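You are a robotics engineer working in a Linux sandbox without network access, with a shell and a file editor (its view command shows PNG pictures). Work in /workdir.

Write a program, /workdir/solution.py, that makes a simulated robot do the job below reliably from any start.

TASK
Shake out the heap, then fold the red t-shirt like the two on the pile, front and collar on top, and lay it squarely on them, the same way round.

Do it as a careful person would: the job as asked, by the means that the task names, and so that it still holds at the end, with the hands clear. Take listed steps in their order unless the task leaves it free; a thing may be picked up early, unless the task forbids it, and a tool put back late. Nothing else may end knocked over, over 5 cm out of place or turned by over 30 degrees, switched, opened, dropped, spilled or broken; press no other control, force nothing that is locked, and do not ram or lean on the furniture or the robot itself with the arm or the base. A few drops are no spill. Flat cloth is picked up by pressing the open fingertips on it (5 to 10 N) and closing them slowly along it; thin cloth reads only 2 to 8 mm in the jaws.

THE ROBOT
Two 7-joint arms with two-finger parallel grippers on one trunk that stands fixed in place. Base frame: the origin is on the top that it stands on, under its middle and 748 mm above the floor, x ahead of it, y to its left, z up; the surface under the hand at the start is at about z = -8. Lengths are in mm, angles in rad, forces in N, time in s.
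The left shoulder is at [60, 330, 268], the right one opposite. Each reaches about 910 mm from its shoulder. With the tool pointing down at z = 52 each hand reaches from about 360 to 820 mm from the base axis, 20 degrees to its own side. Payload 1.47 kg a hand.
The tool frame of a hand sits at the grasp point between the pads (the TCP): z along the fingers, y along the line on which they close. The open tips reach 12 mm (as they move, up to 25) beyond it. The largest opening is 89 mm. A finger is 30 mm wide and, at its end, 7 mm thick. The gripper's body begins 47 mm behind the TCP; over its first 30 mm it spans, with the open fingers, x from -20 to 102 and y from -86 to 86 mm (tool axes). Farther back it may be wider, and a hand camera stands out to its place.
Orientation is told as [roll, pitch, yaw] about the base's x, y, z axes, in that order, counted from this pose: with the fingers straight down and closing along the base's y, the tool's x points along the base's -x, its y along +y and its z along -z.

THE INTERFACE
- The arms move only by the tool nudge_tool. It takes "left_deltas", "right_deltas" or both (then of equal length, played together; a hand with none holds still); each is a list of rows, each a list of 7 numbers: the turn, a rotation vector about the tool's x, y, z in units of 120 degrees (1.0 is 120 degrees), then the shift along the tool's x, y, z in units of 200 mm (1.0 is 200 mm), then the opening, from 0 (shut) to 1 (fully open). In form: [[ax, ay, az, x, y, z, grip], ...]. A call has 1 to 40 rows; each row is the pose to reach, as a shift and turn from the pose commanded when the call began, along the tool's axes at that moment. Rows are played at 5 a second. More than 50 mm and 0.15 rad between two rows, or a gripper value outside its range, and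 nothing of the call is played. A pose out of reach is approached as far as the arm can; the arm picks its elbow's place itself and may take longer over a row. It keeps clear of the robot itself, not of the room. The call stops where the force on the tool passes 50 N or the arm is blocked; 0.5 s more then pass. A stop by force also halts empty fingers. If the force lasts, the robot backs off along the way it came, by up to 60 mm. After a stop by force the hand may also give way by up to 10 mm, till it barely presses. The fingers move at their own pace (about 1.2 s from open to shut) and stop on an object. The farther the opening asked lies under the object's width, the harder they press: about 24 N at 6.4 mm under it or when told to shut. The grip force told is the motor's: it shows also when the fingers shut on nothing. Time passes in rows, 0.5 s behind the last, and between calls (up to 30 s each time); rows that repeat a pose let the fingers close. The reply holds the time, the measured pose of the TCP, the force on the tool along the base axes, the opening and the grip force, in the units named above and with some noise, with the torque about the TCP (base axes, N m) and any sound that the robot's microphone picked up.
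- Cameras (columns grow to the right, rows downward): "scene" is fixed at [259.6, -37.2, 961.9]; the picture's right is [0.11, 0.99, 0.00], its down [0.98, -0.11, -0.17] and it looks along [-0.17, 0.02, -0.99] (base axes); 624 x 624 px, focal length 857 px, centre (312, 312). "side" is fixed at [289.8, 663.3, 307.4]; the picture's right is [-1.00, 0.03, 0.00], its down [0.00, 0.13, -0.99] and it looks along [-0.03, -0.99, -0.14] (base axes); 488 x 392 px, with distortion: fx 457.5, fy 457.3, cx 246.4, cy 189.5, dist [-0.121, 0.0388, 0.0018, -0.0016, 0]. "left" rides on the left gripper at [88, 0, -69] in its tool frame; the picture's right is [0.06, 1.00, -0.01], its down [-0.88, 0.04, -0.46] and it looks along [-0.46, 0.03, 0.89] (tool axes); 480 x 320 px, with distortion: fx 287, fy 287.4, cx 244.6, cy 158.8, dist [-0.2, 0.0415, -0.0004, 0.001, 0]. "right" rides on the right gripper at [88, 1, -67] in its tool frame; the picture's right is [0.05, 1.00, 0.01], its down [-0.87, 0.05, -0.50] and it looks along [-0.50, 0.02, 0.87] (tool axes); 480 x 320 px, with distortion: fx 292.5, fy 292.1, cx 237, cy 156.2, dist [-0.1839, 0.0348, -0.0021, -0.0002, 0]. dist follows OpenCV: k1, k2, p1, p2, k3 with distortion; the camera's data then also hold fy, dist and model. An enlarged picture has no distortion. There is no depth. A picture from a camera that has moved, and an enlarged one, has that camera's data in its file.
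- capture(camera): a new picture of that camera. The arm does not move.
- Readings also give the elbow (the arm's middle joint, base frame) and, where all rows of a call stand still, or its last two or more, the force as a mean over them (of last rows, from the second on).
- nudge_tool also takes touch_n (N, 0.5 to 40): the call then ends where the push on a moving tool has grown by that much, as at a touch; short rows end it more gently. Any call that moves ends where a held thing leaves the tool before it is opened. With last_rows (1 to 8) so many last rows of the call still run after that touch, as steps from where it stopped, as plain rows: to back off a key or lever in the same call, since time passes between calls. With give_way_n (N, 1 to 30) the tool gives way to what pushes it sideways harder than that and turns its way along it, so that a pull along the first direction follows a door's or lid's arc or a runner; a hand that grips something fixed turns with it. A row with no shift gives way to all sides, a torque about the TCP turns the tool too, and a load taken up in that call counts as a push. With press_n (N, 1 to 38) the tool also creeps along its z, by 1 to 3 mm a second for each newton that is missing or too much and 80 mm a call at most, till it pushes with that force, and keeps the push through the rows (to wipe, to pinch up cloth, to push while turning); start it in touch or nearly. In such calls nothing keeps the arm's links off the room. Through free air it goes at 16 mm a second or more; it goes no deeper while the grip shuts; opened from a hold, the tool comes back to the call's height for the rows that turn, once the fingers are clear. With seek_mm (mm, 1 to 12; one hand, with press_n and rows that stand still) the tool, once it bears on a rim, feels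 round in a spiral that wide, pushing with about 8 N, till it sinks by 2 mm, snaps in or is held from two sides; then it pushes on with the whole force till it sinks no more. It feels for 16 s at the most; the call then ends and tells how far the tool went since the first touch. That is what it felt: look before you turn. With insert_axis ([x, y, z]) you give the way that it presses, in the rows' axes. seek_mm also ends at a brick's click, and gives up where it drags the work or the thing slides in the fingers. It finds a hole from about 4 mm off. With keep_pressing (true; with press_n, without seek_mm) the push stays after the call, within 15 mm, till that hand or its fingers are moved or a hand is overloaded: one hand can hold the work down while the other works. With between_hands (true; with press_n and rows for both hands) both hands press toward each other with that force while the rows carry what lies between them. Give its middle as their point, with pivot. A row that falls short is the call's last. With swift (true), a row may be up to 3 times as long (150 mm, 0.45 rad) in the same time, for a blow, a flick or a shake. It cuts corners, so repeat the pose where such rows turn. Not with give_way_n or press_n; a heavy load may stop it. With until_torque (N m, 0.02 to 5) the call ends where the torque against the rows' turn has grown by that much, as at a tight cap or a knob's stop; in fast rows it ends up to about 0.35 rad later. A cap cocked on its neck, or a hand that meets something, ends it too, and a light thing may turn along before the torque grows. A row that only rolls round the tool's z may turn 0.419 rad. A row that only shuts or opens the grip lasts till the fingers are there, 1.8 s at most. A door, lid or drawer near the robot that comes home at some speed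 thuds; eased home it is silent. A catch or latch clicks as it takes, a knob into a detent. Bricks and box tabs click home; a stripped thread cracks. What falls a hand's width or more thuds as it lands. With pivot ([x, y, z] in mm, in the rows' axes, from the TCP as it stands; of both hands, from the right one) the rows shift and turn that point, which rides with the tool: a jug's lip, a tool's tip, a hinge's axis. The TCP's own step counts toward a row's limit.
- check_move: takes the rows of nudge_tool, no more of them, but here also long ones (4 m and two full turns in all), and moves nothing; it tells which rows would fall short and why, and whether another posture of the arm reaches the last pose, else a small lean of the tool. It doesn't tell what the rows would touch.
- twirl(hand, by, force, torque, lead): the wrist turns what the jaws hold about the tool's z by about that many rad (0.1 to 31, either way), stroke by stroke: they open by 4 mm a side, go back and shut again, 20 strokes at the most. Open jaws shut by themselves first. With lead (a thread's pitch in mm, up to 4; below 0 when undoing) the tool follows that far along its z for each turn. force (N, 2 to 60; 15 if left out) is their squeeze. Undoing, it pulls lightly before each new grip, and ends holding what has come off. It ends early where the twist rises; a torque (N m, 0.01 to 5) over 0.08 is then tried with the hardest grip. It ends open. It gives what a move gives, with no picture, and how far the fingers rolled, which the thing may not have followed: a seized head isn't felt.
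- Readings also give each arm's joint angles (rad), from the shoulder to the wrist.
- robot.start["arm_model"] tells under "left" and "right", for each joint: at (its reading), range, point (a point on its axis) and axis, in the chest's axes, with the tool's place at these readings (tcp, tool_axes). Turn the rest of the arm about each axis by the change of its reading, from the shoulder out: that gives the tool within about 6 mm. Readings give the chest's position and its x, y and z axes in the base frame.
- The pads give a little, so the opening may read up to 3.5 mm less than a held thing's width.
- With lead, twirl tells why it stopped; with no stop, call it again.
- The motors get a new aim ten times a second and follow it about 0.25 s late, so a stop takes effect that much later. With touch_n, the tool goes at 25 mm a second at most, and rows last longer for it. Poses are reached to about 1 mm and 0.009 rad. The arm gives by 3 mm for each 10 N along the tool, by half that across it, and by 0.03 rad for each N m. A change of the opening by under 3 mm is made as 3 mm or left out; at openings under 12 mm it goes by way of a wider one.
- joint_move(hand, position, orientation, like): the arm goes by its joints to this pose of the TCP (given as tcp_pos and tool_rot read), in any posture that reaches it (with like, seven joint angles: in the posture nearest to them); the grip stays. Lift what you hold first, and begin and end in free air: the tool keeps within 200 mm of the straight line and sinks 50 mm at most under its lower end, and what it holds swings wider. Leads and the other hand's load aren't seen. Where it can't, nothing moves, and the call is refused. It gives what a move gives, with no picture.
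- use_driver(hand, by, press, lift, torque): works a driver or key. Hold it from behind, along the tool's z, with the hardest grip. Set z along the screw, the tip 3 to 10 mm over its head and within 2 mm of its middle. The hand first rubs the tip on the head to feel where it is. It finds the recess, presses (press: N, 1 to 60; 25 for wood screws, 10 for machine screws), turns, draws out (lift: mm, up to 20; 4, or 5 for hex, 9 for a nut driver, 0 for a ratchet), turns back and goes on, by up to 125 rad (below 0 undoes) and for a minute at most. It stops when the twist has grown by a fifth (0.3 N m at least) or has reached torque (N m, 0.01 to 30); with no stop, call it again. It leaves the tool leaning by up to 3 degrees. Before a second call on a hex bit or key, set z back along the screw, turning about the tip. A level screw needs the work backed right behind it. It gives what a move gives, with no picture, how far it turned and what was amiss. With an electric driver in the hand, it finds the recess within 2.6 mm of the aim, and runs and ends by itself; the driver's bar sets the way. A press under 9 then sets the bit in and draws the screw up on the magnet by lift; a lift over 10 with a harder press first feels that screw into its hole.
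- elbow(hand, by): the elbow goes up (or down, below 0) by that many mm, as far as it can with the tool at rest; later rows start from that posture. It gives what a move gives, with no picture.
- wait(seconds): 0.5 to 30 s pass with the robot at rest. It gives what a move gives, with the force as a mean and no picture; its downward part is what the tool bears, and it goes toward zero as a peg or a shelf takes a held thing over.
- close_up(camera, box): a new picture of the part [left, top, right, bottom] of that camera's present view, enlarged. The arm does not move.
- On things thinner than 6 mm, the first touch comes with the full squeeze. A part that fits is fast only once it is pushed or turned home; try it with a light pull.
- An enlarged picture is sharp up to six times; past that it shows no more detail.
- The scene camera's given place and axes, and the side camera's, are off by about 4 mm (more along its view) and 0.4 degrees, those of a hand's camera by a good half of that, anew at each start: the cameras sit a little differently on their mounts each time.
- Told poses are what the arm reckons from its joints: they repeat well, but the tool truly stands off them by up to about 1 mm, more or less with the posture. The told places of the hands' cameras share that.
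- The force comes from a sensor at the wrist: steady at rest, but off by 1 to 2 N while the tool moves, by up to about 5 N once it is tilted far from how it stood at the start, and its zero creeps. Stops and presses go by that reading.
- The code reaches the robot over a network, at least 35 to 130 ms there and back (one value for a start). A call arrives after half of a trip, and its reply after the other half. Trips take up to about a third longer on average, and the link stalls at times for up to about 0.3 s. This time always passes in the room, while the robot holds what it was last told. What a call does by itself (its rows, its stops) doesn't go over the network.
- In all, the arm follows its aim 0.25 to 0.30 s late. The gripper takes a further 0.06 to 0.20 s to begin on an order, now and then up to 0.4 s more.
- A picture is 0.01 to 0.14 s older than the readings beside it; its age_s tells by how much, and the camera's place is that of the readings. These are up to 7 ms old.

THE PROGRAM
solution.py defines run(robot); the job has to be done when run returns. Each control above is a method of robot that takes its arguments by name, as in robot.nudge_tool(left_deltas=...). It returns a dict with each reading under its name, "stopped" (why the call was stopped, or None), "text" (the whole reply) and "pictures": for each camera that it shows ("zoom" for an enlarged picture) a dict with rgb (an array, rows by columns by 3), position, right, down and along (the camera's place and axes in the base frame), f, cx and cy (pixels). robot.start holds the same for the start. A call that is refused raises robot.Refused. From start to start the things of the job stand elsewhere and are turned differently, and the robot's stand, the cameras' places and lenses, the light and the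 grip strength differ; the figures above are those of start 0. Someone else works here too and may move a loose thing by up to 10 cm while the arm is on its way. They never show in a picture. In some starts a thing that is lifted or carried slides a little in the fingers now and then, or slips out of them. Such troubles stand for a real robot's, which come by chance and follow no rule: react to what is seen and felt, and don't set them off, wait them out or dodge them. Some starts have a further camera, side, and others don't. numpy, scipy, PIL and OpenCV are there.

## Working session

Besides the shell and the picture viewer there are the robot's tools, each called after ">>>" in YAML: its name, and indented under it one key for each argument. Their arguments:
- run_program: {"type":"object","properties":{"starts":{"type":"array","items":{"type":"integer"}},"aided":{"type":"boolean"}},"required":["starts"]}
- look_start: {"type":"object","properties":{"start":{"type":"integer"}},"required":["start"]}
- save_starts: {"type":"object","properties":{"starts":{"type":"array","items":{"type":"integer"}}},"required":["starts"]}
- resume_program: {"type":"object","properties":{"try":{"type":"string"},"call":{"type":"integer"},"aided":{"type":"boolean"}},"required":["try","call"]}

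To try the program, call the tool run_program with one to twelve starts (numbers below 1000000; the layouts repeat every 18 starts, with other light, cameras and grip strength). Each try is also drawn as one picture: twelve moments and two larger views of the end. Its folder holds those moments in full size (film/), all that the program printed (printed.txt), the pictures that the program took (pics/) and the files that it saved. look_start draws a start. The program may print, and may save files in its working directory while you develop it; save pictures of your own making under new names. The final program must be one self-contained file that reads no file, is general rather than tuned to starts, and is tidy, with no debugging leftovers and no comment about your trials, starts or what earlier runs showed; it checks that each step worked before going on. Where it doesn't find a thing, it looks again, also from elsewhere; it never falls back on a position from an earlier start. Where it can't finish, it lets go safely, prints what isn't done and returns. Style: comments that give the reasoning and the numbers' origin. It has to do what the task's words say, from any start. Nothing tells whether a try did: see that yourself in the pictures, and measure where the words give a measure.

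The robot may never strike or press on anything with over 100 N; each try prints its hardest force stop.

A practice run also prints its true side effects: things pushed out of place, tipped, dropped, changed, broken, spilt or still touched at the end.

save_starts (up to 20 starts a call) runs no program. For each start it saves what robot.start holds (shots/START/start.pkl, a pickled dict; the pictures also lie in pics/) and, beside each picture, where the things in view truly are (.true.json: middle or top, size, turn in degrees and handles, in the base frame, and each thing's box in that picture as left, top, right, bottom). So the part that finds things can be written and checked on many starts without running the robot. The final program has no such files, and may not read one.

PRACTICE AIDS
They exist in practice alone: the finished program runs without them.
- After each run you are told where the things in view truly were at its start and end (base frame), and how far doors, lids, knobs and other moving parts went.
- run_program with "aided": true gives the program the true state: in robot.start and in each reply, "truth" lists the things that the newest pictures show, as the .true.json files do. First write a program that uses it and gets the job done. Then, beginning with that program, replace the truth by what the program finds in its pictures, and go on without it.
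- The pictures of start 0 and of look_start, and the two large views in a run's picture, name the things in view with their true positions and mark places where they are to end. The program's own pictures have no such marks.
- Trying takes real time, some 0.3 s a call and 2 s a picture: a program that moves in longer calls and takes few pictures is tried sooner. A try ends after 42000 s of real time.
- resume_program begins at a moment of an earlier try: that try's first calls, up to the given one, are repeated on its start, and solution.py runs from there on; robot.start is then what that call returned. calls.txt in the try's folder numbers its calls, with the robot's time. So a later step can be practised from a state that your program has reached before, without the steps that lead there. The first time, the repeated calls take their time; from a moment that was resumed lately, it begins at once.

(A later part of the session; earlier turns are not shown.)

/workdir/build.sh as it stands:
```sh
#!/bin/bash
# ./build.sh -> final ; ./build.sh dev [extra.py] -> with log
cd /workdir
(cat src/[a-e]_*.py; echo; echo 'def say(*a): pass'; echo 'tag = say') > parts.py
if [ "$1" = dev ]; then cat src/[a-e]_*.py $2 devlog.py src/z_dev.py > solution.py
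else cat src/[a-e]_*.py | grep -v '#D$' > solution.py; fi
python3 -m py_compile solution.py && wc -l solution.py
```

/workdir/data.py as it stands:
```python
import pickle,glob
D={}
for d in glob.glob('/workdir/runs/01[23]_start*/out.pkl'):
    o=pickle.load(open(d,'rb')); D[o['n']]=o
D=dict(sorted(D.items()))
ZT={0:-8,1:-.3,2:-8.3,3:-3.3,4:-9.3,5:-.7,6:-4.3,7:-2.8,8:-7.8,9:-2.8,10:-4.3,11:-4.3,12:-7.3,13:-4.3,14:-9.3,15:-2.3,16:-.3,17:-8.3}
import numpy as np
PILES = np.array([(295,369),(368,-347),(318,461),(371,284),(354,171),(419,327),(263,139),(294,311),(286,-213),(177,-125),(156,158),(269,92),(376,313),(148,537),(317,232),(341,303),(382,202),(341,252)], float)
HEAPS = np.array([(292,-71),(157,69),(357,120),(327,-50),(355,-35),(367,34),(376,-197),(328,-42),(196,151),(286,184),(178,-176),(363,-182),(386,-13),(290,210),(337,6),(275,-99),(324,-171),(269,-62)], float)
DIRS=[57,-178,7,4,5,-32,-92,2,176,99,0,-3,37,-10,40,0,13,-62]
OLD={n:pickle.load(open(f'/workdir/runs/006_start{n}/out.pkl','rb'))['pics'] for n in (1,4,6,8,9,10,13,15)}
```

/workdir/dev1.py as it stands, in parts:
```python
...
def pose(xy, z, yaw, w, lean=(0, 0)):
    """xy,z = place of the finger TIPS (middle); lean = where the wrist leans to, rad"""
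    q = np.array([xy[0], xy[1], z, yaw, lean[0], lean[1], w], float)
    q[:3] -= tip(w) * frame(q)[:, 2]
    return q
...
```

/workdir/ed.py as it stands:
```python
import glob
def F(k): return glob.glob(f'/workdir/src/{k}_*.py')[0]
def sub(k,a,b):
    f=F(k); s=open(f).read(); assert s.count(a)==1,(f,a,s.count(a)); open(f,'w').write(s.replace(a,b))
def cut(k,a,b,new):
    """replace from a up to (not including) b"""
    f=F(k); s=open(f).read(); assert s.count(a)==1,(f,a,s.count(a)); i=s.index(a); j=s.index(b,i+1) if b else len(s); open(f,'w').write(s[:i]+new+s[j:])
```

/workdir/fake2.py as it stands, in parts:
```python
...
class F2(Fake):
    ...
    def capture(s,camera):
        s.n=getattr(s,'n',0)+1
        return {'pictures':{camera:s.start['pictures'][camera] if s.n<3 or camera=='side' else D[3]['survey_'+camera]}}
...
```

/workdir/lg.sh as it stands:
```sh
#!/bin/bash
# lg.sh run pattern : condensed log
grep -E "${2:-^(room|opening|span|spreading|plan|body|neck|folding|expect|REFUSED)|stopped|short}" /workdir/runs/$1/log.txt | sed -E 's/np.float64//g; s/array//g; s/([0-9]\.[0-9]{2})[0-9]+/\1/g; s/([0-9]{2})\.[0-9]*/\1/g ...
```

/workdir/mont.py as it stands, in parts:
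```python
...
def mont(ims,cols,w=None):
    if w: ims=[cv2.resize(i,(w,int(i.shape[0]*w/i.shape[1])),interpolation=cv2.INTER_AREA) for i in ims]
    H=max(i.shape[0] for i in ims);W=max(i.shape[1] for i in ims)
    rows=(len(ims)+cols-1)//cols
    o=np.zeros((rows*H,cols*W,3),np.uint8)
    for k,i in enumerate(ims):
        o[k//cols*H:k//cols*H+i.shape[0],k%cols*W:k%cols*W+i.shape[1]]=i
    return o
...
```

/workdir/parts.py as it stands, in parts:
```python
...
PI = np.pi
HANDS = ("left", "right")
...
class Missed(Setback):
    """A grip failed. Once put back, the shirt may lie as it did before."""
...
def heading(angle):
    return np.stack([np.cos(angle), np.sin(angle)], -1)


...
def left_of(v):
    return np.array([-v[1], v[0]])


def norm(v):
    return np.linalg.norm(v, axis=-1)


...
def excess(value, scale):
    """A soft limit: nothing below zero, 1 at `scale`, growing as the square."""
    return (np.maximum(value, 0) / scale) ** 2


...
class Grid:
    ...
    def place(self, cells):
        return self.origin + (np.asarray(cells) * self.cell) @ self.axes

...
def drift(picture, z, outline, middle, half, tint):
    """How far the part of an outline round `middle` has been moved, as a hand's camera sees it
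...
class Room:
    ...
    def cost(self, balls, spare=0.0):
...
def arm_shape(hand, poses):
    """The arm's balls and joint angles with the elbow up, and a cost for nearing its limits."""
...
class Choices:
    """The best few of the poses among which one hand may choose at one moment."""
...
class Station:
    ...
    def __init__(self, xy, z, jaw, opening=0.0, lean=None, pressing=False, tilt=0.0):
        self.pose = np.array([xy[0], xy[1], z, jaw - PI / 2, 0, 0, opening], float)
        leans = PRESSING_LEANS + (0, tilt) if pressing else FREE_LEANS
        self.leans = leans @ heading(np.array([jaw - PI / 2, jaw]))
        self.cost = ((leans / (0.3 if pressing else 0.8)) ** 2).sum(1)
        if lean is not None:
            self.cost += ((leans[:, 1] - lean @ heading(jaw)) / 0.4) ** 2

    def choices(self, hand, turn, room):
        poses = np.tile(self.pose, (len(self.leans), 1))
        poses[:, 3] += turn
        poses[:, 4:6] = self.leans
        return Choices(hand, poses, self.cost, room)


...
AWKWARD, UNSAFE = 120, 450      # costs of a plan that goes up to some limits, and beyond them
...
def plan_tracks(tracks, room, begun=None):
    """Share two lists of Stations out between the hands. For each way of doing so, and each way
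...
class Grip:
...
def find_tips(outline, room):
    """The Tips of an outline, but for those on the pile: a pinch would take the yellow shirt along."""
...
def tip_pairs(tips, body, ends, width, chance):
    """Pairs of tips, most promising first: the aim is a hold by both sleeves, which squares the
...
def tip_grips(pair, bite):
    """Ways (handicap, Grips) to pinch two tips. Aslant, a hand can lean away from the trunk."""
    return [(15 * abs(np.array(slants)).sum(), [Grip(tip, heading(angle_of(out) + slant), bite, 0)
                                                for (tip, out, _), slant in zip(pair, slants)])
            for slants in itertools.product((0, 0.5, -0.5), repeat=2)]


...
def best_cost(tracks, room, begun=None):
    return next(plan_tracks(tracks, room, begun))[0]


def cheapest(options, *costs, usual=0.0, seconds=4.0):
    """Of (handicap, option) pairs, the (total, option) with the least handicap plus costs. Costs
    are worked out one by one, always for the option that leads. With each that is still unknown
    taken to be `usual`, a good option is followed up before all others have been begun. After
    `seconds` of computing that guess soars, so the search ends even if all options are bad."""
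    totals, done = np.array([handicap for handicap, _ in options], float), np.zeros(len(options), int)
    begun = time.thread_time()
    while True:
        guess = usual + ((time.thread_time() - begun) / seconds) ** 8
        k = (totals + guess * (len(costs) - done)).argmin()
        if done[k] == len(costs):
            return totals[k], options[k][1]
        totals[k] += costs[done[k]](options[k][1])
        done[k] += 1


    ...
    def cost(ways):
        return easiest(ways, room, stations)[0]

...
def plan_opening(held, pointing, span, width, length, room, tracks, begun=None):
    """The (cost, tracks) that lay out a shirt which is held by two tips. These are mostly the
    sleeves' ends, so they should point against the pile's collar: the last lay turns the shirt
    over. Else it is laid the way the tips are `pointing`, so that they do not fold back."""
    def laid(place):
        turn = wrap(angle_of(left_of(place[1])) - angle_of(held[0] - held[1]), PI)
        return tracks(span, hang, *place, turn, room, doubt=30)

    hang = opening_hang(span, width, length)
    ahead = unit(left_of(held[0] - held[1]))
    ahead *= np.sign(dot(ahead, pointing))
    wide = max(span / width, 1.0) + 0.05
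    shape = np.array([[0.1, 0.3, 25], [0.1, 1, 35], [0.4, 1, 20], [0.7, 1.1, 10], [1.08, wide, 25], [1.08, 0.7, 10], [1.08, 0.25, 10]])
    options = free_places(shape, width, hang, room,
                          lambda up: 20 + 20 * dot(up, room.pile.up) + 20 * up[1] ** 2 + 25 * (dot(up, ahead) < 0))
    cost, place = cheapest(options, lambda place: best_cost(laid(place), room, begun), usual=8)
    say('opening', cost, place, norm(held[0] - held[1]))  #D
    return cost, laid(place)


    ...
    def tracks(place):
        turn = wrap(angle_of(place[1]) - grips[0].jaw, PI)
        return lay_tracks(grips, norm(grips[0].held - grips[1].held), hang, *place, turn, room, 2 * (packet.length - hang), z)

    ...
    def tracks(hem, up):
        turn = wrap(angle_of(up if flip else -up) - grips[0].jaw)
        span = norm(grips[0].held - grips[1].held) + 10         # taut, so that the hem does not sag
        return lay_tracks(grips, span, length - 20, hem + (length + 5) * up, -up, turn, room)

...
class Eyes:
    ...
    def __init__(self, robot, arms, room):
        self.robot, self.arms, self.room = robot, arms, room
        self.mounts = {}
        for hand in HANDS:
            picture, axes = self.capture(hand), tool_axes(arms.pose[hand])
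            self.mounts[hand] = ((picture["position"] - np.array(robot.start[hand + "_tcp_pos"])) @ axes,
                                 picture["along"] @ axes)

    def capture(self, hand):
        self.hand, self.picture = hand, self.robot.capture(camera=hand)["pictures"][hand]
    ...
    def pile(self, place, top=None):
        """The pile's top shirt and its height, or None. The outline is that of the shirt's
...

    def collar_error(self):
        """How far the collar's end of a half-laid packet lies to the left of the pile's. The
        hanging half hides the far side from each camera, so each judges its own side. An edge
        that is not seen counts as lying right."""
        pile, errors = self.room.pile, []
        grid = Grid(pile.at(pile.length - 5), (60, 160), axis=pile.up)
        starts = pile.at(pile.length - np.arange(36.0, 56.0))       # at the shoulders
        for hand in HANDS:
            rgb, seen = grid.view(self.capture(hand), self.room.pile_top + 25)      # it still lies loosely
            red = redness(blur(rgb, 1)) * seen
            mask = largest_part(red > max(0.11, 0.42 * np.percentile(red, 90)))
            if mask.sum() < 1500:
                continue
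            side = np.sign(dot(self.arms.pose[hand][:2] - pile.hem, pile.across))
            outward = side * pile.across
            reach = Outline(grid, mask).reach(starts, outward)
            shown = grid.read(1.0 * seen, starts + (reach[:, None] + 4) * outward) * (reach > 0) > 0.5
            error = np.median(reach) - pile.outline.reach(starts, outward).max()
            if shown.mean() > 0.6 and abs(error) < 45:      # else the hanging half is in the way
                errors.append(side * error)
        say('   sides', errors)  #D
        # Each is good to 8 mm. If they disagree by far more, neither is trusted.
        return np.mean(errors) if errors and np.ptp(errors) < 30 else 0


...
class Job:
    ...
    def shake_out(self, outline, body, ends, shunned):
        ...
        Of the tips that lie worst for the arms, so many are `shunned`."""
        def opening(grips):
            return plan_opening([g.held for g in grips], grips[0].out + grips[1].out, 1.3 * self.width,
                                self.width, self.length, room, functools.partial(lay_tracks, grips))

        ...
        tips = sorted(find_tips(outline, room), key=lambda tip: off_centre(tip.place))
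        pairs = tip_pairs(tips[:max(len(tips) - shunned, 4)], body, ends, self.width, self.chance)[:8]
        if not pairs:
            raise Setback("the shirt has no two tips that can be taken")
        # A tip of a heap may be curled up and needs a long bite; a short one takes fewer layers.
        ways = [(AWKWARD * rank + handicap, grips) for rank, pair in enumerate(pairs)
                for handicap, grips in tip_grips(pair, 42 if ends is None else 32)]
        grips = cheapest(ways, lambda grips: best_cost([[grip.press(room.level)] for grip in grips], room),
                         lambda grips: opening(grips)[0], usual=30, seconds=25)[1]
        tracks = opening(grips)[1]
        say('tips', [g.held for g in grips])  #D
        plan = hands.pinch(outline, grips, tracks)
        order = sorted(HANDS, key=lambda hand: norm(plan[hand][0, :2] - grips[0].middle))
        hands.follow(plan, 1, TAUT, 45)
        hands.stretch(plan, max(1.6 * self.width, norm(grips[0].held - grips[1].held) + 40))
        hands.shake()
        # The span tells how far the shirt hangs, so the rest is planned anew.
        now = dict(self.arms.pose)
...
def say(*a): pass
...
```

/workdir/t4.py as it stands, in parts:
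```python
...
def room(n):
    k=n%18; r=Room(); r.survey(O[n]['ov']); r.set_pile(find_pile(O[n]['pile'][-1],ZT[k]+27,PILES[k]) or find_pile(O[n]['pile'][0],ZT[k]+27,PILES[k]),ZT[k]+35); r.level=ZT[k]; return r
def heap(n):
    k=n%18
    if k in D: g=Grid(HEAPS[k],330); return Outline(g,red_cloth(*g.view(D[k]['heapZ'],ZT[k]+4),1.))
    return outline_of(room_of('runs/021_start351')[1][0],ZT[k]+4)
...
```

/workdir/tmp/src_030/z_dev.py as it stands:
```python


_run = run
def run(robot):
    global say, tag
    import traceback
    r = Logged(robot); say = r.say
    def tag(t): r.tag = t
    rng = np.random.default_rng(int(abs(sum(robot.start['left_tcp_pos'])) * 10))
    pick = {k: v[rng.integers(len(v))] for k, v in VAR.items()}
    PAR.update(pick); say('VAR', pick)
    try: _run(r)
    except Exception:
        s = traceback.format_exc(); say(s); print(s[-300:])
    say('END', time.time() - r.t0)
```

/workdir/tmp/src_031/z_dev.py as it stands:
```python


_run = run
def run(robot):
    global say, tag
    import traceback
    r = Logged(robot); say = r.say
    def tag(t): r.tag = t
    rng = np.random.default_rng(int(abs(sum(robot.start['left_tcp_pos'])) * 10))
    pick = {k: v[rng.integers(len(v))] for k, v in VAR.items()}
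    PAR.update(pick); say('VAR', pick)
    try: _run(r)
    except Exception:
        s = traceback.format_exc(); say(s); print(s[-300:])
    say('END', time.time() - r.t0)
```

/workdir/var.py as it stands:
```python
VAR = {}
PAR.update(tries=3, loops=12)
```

View /workdir/tmp/a.png

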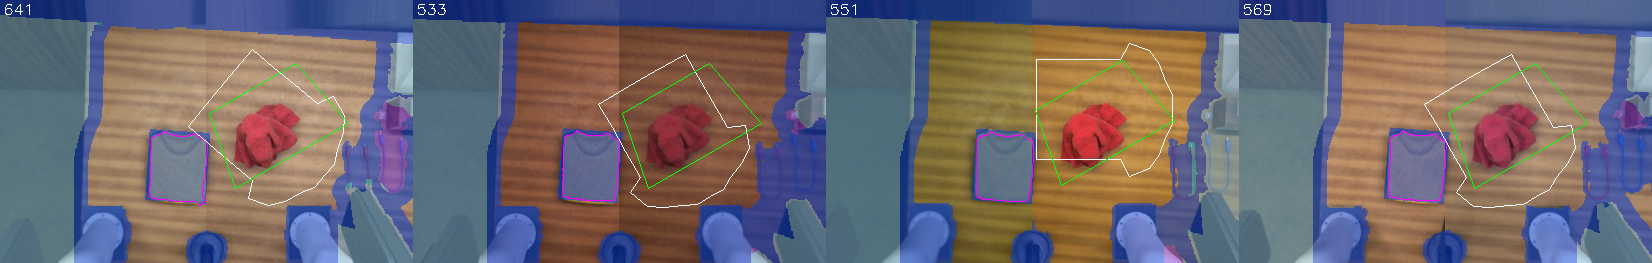

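```bash
cd /workdir && export OMP_NUM_THREADS=1 && cat > t50.py <<'E'
from t4 import *
for n in (641,533):
    r=room(n)
    G=tip_grips(tip_pairs(find_tips(heap(n),r),None,None,320,None)[0],42)[0][1]
    t=time.thread_time()
    c,tr=plan_opening([g.held for g in G],G[0].out+G[1].out,416,320,436,r,functools.partial(lay_tracks,G))
    print(n,c,time.thread_time()-t,r.depth,r.ahead*100,r.walled,[g.held for g in G])
    c,plan=next(plan_tracks(tr,r))
    for h in HANDS:
        b,_,s=arm_shape(h,plan[h]); print(h,s,r.cost(b)); print(plan[h][:,:3].tolist() and plan[h][:,:3].T)
    for hh,ap in r.standing: print(hh, r.grid.place(np.argwhere(ap==0))[::60][:30].tolist())
E
timeout 300 python3 t50.py
```

```text
641 730.4524222108566 9.888772937 703.9999999999999 [100.  -7.] True [array([ 303., -118.]), array([ 411., -255.])]
left [0. 0. 0. 0. 0. 0. 0. 0. 0. 0. 0. 0. 0.] [0. 0. 0. 0. 0. 0. 0. 0. 0. 0. 0. 0. 0.]
[[ 293.  311.  356.  386.  326.  483.  442.  412.  313.  214.  199.  168.  160.]
 [-103. -115. -119. -124.  -20.   71.   47.   30.  -27.  -84.  -93. -111. -116.]
 [  -4.   82.  373.  373.  373.  348.  283.  258.  140.   20.    2.    4.   57.]]
right [0. 0. 0. 0. 0. 0. 0. 0. 0. 0. 0. 0. 0.] [  0.   0.   0.   0.   0. 694.   1.   0.   0.   0.   0.   0.   0.]
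[[ 413.  420.  465.  474.  534.  691.  650.  620.  521.  422.  407.  376.  368.]
 [-273. -252. -256. -276. -380. -290. -313. -331. -388. -445. -454. -472. -476.]
 [  -4.   82.  373.  373.  373.  348.  283.  258.  140.   20.    2.    4.   57.]]
130 [[-130.0, -812.0], [-130.0, -572.0], [-130.0, 512.0], [-130.0, 752.0], [-126.0, -720.0], [-126.0, -480.0], [-126.0, 604.0], [-126.0, 844.0], [-122.0, -612.0], [-122.0, 472.0], [-122.0, 712.0], [-118.0, -740.0], [-118.0, -500.0], [-118.0, 584.0], [-118.0, 824.0], [-114.0, -624.0], [-114.0, 460.0], [-114.0, 700.0], [-110.0, -744.0], [-110.0, -504.0], [-110.0, 580.0], [-110.0, 820.0], [-106.0, -620.0], [-106.0, 464.0], [-106.0, 704.0], [-102.0, -732.0], [-102.0, -492.0], [-102.0, 592.0], [-102.0, 832.0], [-98.0, -600.0]]
280 [[-130.0, -824.0], [-130.0, -584.0], [-130.0, 500.0], [-130.0, 740.0], [-126.0, -744.0], [-126.0, -504.0], [-126.0, 580.0], [-126.0, 820.0], [-122.0, -648.0], [-122.0, 436.0], [-122.0, 676.0], [-118.0, -780.0], [-118.0, -540.0], [-118.0, 544.0], [-118.0, 784.0], [-114.0, -668.0], [-114.0, -428.0], [-114.0, 656.0], [-114.0, 896.0], [-110.0, -548.0], [-110.0, 536.0], [-110.0, 776.0], [-106.0, -664.0], [-106.0, -424.0], [-106.0, 660.0], [-106.0, 900.0], [-102.0, -536.0], [-102.0, 548.0], [-102.0, 788.0], [-98.0, -644.0]]
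533 34.17054863278858 6.3798301790000025 716.0 [100.  -3.] True [array([ 303., -118.]), array([ 411., -255.])]
left [0. 0. 0. 0. 0. 0. 0. 0. 0. 0. 0. 0. 0.] [0. 0. 0. 0. 0. 0. 0. 0. 0. 0. 0. 0. 0.]
[[ 293.  311.  356.  386.  326.  483.  442.  412.  313.  214.  199.  168.  160.]
 [-103. -115. -119. -124.  -20.   71.   47.   30.  -27.  -84.  -93. -111. -116.]
 [  -4.   82.  373.  373.  373.  348.  283.  258.  140.   20.    2.    4.   57.]]
right [0. 0. 0. 0. 0. 0. 0. 0. 0. 0. 0. 0. 1.] [0. 0. 0. 0. 0. 2. 0. 0. 0. 0. 0. 0. 0.]
[[ 413.  420.  465.  474.  534.  691.  650.  620.  521.  422.  407.  376.  368.]
 [-273. -252. -256. -276. -380. -290. -313. -331. -388. -445. -454. -472. -476.]
 [  -4.   82.  373.  373.  373.  348.  283.  258.  140.   20.    2.    4.   57.]]
130 [[-130.0, -796.0], [-130.0, -556.0], [-130.0, 528.0], [-130.0, 768.0], [-126.0, -688.0], [-126.0, -448.0], [-126.0, 636.0], [-126.0, 876.0], [-122.0, -576.0], [-122.0, 508.0], [-122.0, 748.0], [-118.0, -700.0], [-118.0, -460.0], [-118.0, 624.0], [-118.0, 864.0], [-114.0, -576.0], [-114.0, 508.0], [-114.0, 748.0], [-110.0, -684.0], [-110.0, -428.0], [-110.0, 656.0], [-110.0, 896.0], [-106.0, -516.0], [-106.0, 568.0], [-106.0, 808.0], [-102.0, -624.0], [-102.0, 476.0], [-102.0, 716.0], [-98.0, -712.0], [-98.0, -456.0]]
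280 [[-130.0, -796.0], [-130.0, -556.0], [-130.0, 528.0], [-130.0, 768.0], [-126.0, -688.0], [-126.0, -448.0], [-126.0, 636.0], [-126.0, 876.0], [-122.0, -576.0], [-122.0, 508.0], [-122.0, 748.0], [-118.0, -700.0], [-118.0, -460.0], [-118.0, 624.0], [-118.0, 864.0], [-114.0, -576.0], [-114.0, 508.0], [-114.0, 748.0], [-110.0, -684.0], [-110.0, -428.0], [-110.0, 656.0], [-110.0, 896.0], [-106.0, -516.0], [-106.0, 568.0], [-106.0, 808.0], [-102.0, -624.0], [-102.0, 476.0], [-102.0, 716.0], [-98.0, -712.0], [-98.0, -456.0]]
```

```bash
cd /workdir && export OMP_NUM_THREADS=1 && cp -r src tmp/src_037 && cat > p.py <<'E'
from ed import *
sub('d','''    taken to be `usual`, a good option is followed up before all others have been begun. After
    `seconds` of computing that guess soars, so the search ends even if all options are bad."""''',
'''    taken to be `usual`, a good option is followed up before all others have been begun. After
    `seconds` of computing that guess rises, so that an awkward option will do; after thrice that
    time it soars, so that the search ends even if all options are bad."""''')
sub('d','''        guess = usual + ((time.thread_time() - begun) / seconds) ** 8
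''','''        late = (time.thread_time() - begun) / seconds
        guess = usual + min(late ** 8, AWKWARD) + (late / 3) ** 8
''')
sub('d','''        return tracks(span, hang, *place, turn, room, doubt=30)

''','''        return tracks(span, hang, *place, turn, room, doubt=30)

    def by_wall(tail, way):         # quick to tell: the hands begin some 40 mm behind the tail
        depth = (tail - 40 * way) @ room.ahead + span / 2 * abs(left_of(way) @ room.ahead)
        return room.walled * excess(depth + 10 - room.depth, 2)

''')
sub('d','''    cost, place = cheapest(options, lambda place: best_cost(laid(place), room, begun), usual=8)
''','''    cost, place = cheapest([(handicap + by_wall(*place), place) for handicap, place in options],
                           lambda place: best_cost(laid(place), room, begun), usual=8)
''')
sub('e','''        def opening(grips):
            return plan_opening''','''        @functools.cache
        def opening(*grips):
            return plan_opening''')
sub('e','lambda grips: opening(grips)[0]','lambda grips: opening(*grips)[0]')
sub('e','tracks = opening(grips)[1]','tracks = opening(*grips)[1]')
E
PYTHONPATH=. python3 p.py && python3 -V && ./build.sh dev var.py && cat >> t50.py <<'E'
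E
sed -i '$d' t50.py && timeout 300 python3 t50.py; ./lg.sh 037_start639 'drift|expect|carry|slid|tips|stopped|folding' 150 | head -80; cat runs/037_start639/printed.txt
```

```text
Python 3.13.15
2283 solution.py
641 63.087965592566064 6.058067938 703.9999999999999 [100.  -7.] True [array([ 303., -118.]), array([ 411., -255.])]
left [0. 0. 0. 0. 0. 0. 0. 0. 0. 0. 0. 0. 1. 1.] [0. 0. 0. 0. 0. 0. 0. 0. 0. 0. 0. 0. 0. 0.]
[[ 293.  311.  346.  326.  323.  202.  202.  202.  202.  202.  202.  202.  202.  202.]
 [-103. -115. -104. -133. -170. -170.   11.  -36.  -71. -185. -299. -317. -353. -362.]
 [  -4.   82.  373.  373.  373.  373.  348.  283.  258.  140.   20.    2.    4.   57.]]
right [0. 0. 0. 0. 0. 0. 0. 0. 0. 0. 0. 0. 0. 0.] [0. 0. 0. 0. 0. 0. 0. 0. 0. 0. 0. 0. 0. 0.]
[[ 413.  420.  455.  484.  497.  618.  618.  618.  618.  618.  618.  618.  618.  618.]
 [-273. -252. -241. -209. -170. -170.   11.  -36.  -71. -185. -299. -317. -353. -362.]
 [  -4.   82.  373.  373.  373.  373.  348.  283.  258.  140.   20.    2.    4.   57.]]
533 34.17054863278858 1.54935476 716.0 [100.  -3.] True [array([ 303., -118.]), array([ 411., -255.])]
left [0. 0. 0. 0. 0. 0. 0. 0. 0. 0. 0. 0. 0.] [0. 0. 0. 0. 0. 0. 0. 0. 0. 0. 0. 0. 0.]
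[[ 293.  311.  356.  386.  326.  483.  442.  412.  313.  214.  199.  168.  160.]
 [-103. -115. -119. -124.  -20.   71.   47.   30.  -27.  -84.  -93. -111. -116.]
 [  -4.   82.  373.  373.  373.  348.  283.  258.  140.   20.    2.    4.   57.]]
right [0. 0. 0. 0. 0. 0. 0. 0. 0. 0. 0. 0. 1.] [0. 0. 0. 0. 0. 2. 0. 0. 0. 0. 0. 0. 0.]
[[ 413.  420.  465.  474.  534.  691.  650.  620.  521.  422.  407.  376.  368.]
 [-273. -252. -256. -276. -380. -290. -313. -331. -388. -445. -454. -472. -476.]
 [  -4.   82.  373.  373.  373.  348.  283.  258.  140.   20.    2.    4.   57.]]
[29s t=27] touch_bench<get_bearings<work stopped in row 17 right hand: the force on the tool changed by as much as was asked; the commanded | r [ 390 
tips [[324,113],[247,271]]
drift [-0. 0.]
drift [0. 0.]
[691s t=84] stretch<shake_out<spread<work stopped in row 20 left hand: the force on the tool changed by as much as was asked; the commanded | l [463 3
drift [0. 0.]
drift [0. 0.]
folding cost 78 0
 pic 20 side_left capture<look<shirt<see<expect<fold_first {}
 pic 21 side_leftZ enlarge<shirt<see<expect<fold_first_side {}
expect 319 437 got [390 362] [ 0.2 -0.98] 324 435 1.85 50
drift [0. 0.]
drift [ 0. -0.]
[1771s t=210] open_wide<look<shirt<see<expect<fold_sec | l [498 344 205] F[-0.6,-0.8,0.0] w88 el[226 296 512] j7 -1.3 | r [514 18 192] F[0.2,0.4,0.0] 
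 pic 24 side_left capture<look<shirt<see<expect<fold_secon {}
 pic 25 side_leftZ enlarge<shirt<see<expect<fold_second_sid {}
expect 246 437 got [426 372] [ 0.2 -0.98] 247 435 2.30 25
drift [0. 0.]
drift [-21 -69]
[1789s t=228] open_wide<look<shirt<see<expect<fold_sec | l [622 373 181] F[-0.5,0.0,0.5] w88 el[215 332 522] j7 -1.3 | r [585 45 180] F[-0.2,0.2,-0.3]
 pic 28 side_left capture<look<shirt<see<expect<fold_secon {}
 pic 29 side_leftZ enlarge<shirt<see<expect<fold_second_sid {}
expect 246 437 got [426 372] [ 0.2 -0.98] 247 435 2.36 25
drift [0. 0.]
drift [-21 -72]
[1810s t=250] open_wide<look<shirt<see<expect<fold_sec | l [622 372 182] F[-0.6,-0.1,0.6] w88 el[216 332 522] j7 -1.3 | r [585 44 181] F[0.0,0.0,-0.2]
 pic 32 side_left capture<look<shirt<see<expect<fold_secon {}
 pic 33 side_leftZ enlarge<shirt<see<expect<fold_second_sid {}
expect 246 437 got [427 371] [ 0.2 -0.98] 247 435 2.45 24
drift [0. 0.]
drift [-21 -72]
[1829s t=270] open_wide<look<shirt<see<expect<fold_sec | l [624 372 182] F[-0.3,-0.2,0.4] w88 el[216 331 521] j7 -1.3 | r [585 44 180] F[-0.3,0.3,0.3]
 pic 36 side_left capture<look<shirt<see<expect<fold_secon {}
 pic 37 side_leftZ enlarge<shirt<see<expect<fold_second_sid {}
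expect 246 437 got [426 372] [ 0.2 -0.98] 247 435 2.53 24
drift [0. 0.]
drift [-21 -72]
tips [[414,-24],[520,356]]
drift [0. 0.]
drift [ 0. -0.]
[2138s t=332] stretch<shake_out<spread<work stopped in row 17 right hand: the force on the tool changed by as much as was asked; the commanded | l [29
tips [[458,131 ],[ 404,-147]]
drift [ 0. -0.]
drift [-0. -0.]
[2579s t=382] stretch<shake_out<spread<work stopped in row 14 left hand: the force on the tool changed by as much as was asked; the commanded | l [448
drift [0. 0.]
drift [-0. -0.]
drift [ 0. -0.]
drift [ 0. -0.]
tips [[593,123],[ 428,-138]]
drift [0. 0.]
drift [0. 0.]
[3594s t=578] stretch<shake_out<spread<work stopped in row 9 left hand: the force on the tool changed by as much as was asked; the commanded p | l [44
drift [0. 0.]
drift [0. 0.]
folding cost 124 0
 pic 68 side_left capture<look<shirt<see<expect<fold_first {}
 pic 69 side_leftZ enlarge<shirt<see<expect<fold_first_side {}
expect 319 437 got [211 138 ] [0.94 0.34] 320 431 3.87 24
drift [0. 0.]
drift [-0. 0.]
[4195s t=704] open_wide<look<shirt<see<expect<fold_sec | l [563 302 202] F[-0.9,-0.4,0.4] w88 el[206 299 526] j7 0.7 | r [277 123 204] F[0.4,0.5,0.2] 
 pic 72 side_left capture<look<shirt<see<expect<fold_secon {}
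 pic 73 side_leftZ enlarge<shirt<see<expect<fold_second_sid {}
expect 246 437 got [220 104] [0.94 0.34] 243 433 4.13 23
drift [0. 0.]
drift [0. 0.]
[4309s t=734] open_wide<look<shirt<see<expect<fold_hem | l [499 300 202] F[-0.5,-0.6,0.4] w88 el[ 76 322 565] j7 -0.2 | r [224 95 192] F[0.2,-0.4,-0.3
 pic 76 strip_left capture<look<shirt<see<expect<fold_hem<p {}
 pic 77 strip_leftZ enlarge<shirt<see<expect<fold_hem<persis {}
expect 172 437 got [209 137] [0.94 0.34] 172 430 4.73 5.25
drift [0. 0.]
drift [-0. -0.]
 pic 82 packet_left capture<look<shirt<see<expect<ready_pack {}
 pic 83 packet_leftZ enlarge<shirt<see<expect<ready_packet<st {}
expect 171 223 got [422 216] [0.95 0.31] 172 217 2.92 2.0
carry 54
drift [ 0. -0.]
drift [ 0. -0.]
pile drift [ 0. -0.]
Trying again: the shirt has been moved.
Trying again: the shirt has been moved.
Trying again: the shirt has been moved.
Trying again: the shirt has been moved.
Setback: the cloth could not be pinched.
Starting over: the shirt is not on the pile.
edges [-8. 18.  9.  4.] size 181 [13. 11.] collar -7.0 turn 1.0 over 8 rough 9.6 True
The red shirt lies folded on the pile.
```

```bash
cd /workdir && export OMP_NUM_THREADS=1 && grep -n 'plan ' runs/037_start639/log.txt | sed -n 3,5p | cut -c1-330; cat > t51.py <<'E'
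import pickle; from parts import *; from mont import mont
P=pickle.load(open('runs/037_start639/pics.pkl','rb'))
ims=[P[k]['rgb'][:,:,::-1].copy() for k in (25,26,27)]
cv2.imwrite('tmp/a.png',mont(ims,3))
E
python3 t51.py
```

```text
124:plan 15 {'left': [[243.62, 312.78, -2.4, 1.77, 0.09, -0.44, 32.0], [362.46, 336.86, 8.6, 1.77, 0.58, -0.34, 0.0]], 'right': [[273.22, -29.66, -2.4, 4.91, 0.0, -0.0, 52.0], [462.52, 8.7, 8.6, 4.91, 0.25, 0.05, 0.0]]}
150:plan 7 {'left': [[542.32, 373.6, -2.4, 1.77, 0.03, -0.15, 35.0], [416.71, 347.81, 8.6, 1.77, -0.21, -0.2, 0.0]], 'right': [[613.81, 72.69, -2.4, 4.91, -0.0, 0.0, 43.0], [491.82, 47.64, 8.6, 4.91, -0.49, -0.1, 0.0]]}
173:plan 7 {'left': [[542.27, 373.75, -2.4, 1.77, 0.03, -0.15, 35.0], [416.07, 347.91, 8.6, 1.77, -0.21, -0.2, 0.0]], 'right': [[613.58, 72.86, -2.4, 4.91, -0.0, 0.0, 43.0], [491.7, 47.91, 8.6, 4.91, -0.49, -0.1, 0.0]]}
```

View /workdir/tmp/a.png

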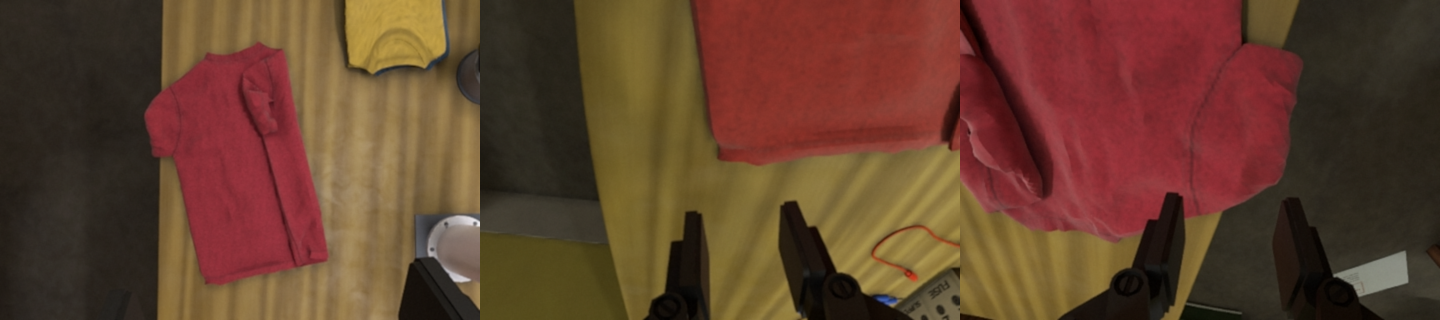

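```bash
cd /workdir && export OMP_NUM_THREADS=1 && cat > p.py <<'E'
from ed import *
sub('c','''        self.leans = leans @ heading(np.array([jaw - PI / 2, jaw]))
''','''        self.pressing, self.leans = pressing, leans @ heading(np.array([jaw - PI / 2, jaw]))
''')
sub('c','''        return Choices(hand, poses, self.cost, room)
''','''        # Fingertips that press should both have the bench under them.
        brink = self.pressing * min(excess(self.pose[:2] @ room.ahead + 35 - room.depth, 2), 100)
        return Choices(hand, poses, self.cost + brink, room)
''')
sub('e','''        self.mounts = {}
''','''        self.alarm = np.inf     # the middle of the outline that last seemed to have been moved
        self.mounts = {}
''')
sub('e','''    def collar_error(self):''','''    def finds_moved(self, hand, z, outline, middle, half, tint, least):
        """Whether that hand's camera shows the cloth `least` mm or more off its outline. If a
        new look after such an alarm gave the same outline, the alarm was false."""
        moved = drift(self.capture(hand), z, outline, middle, half, tint)
        say('drift', moved)  #D
        if norm(moved) < least or norm(outline.middle - self.alarm) < 8:
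            return False
        self.alarm = outline.middle
        return True

    def collar_error(self):''')
sub('e','''        for hand in HANDS:
            moved = drift(self.eyes.capture(hand), plan[hand][0][2] + 6, outline, plan[hand][0][:2], 70, redness)
            say('drift', moved)  #D
            if norm(moved) > 25:
                raise Missed("the shirt has been moved")
''','''        if any(self.eyes.finds_moved(h, plan[h][0, 2] + 6, outline, plan[h][0, :2], 70, redness, 25) for h in HANDS):
            raise Missed("the shirt has been moved")
''')
sub('e','''        for hand in HANDS:
            moved = drift(self.eyes.capture(hand), room.pile_top - 8, room.pile.outline, room.pile.outline.middle, 170, yellowness)
            say('pile drift', moved)  #D
            if norm(moved) > 15:
                raise Missed("the pile has been moved")
''','''        pile = room.pile.outline
        if any(self.eyes.finds_moved(hand, room.pile_top - 8, pile, pile.middle, 170, yellowness, 16) for hand in HANDS):
            raise Missed("the pile has been moved")
''')
E
PYTHONPATH=. python3 p.py && ./build.sh dev var.py && cat fake2.py && timeout 200 python3 fin.py '037_*' 300 4 final
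```

```text
2291 solution.py
# dry run for python errors: reaches every row, replays outlines
import pickle,sys,numpy as np,time
from scipy.spatial.transform import Rotation as Rot
import parts as P; from parts import *; from data import D; from fake import Fake
np.set_printoptions(precision=1,suppress=True,linewidth=220)
class F2(Fake):
    def nudge_tool(s,**kw):
        l=Fake.nudge_tool(s,**kw); l['stopped']=None
        for h in HANDS:
            a=Arms.__new__(Arms); a.reading=l; l[h+'_joint angles']=list(arm_shape(h,a.measured(h,40))[1])
        if kw.get('touch_n')==3:
            l['stopped']='touch'; h=[h for h in HANDS if h+'_deltas' in kw][0]; l[h+'_tcp_pos'][2]=-3.3+tip_reach(40)
        return l
    def joint_move(s,hand,position,orientation,like):
        l=dict(s.l); l[hand+'_tcp_pos']=position; l[hand+'_tool_rot']=orientation; l[hand+'_joint angles']=like; l['stopped']=None; s.l=l; return l
    def elbow(s,**k): print('elbow'); return s.l
    def capture(s,camera):
        s.n=getattr(s,'n',0)+1
        return {'pictures':{camera:s.start['pictures'][camera] if s.n<3 or camera=='side' else D[3]['survey_'+camera]}}
    def close_up(s,camera,box): return {'pictures':{'zoom':D[3]['pileZ']}}
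st=pickle.load(open('shots/3/start.pkl','rb'))
pics={p['tag']:p for p in pickle.load(open('runs/009_start39/pics.pkl','rb'))}
seq=[D[3]['heapZ']]+[pics[k] for k in ('laid1_rightZ','laid2_rightZ','laid2_rightZ','laid2_rightZ','sides_rightZ','half_rightZ','final_leftZ','final_leftZ')]
def see(self,thickness=4,height=650):
    self.eyes.look(self.place,height); k=len(seq); o=self.eyes.red_in(seq.pop(0),thickness-3,Grid([360,50],450))
    if k==5: o=Outline(o.grid,o.mask&(o.grid.places()[...,1]>-150))
    self.place=o.middle; return o
P.strip_widths=lambda r:np.array([180.,186]); Job.see=see; P.drift=lambda *a:np.zeros(2); P.say=lambda *a: print(*[x for x in a if not isinstance(x,dict)])
ce=Eyes.collar_error; Eyes.collar_error=lambda s:(ce(s),12)[1]
t=time.time(); run(F2(st,[])); print(time.time()-t)
```

View /workdir/tmp/a.png

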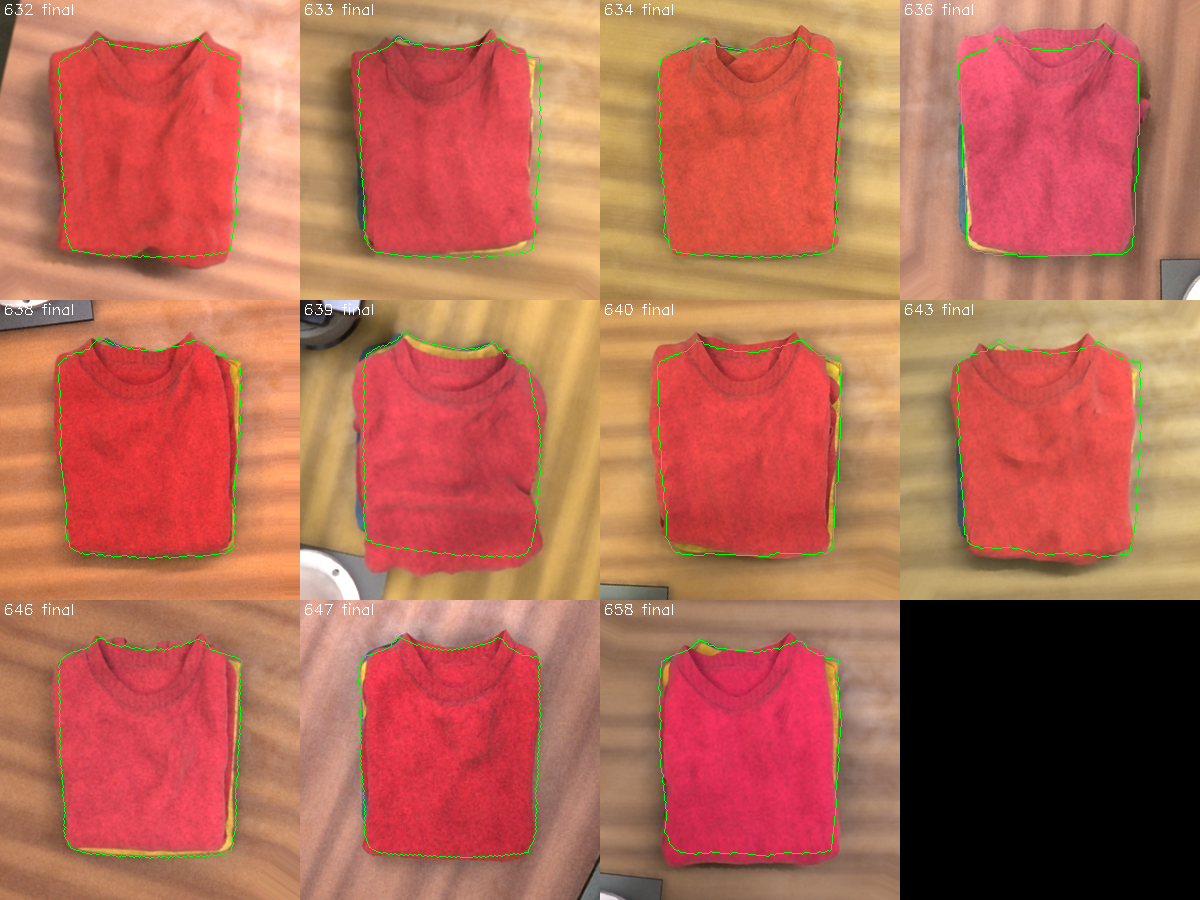

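```bash
cd /workdir && export OMP_NUM_THREADS=1 && sed -i 's/o=self.eyes.red_in(seq.pop(0)/o=self.eyes.red_in(seq.pop(0) if k>1 else seq[0]/' fake2.py && timeout 560 python3 fake2.py 2>&1 | grep -v route | cut -c1-170 | tail -32
```

```text
collar error 12
square [-0.1  1. ] 21.217251331494595 214.24661618459498
square [-1.  -0.1] 20.308831554750384 174.65667173758308
neckline 0.8948322226957156
edges [-18.  20.  21.  10.] size 200 [32.  0.] collar 45.0 turn -3.0 over 5 rough 7.7 True
Starting over: the shirt is not the size of those on the pile.
plan 13
drift [0. 0.]
drift [0. 0.]
elbow
body None False False
Trying again: the shirt has no two tips that can be taken.
body None False False
Trying again: the shirt has no two tips that can be taken.
body None False False
Trying again: the shirt has no two tips that can be taken.
body None False False
Trying again: the shirt has no two tips that can be taken.
body None False False
Trying again: the shirt has no two tips that can be taken.
body None False False
Trying again: the shirt has no two tips that can be taken.
body None False False
Trying again: the shirt has no two tips that can be taken.
body None False False
Trying again: the shirt has no two tips that can be taken.
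body None False False
Trying again: the shirt has no two tips that can be taken.
body None False False
Trying again: the shirt has no two tips that can be taken.
The job is not done: the shirt would not lie flat.
56.57545065879822
```

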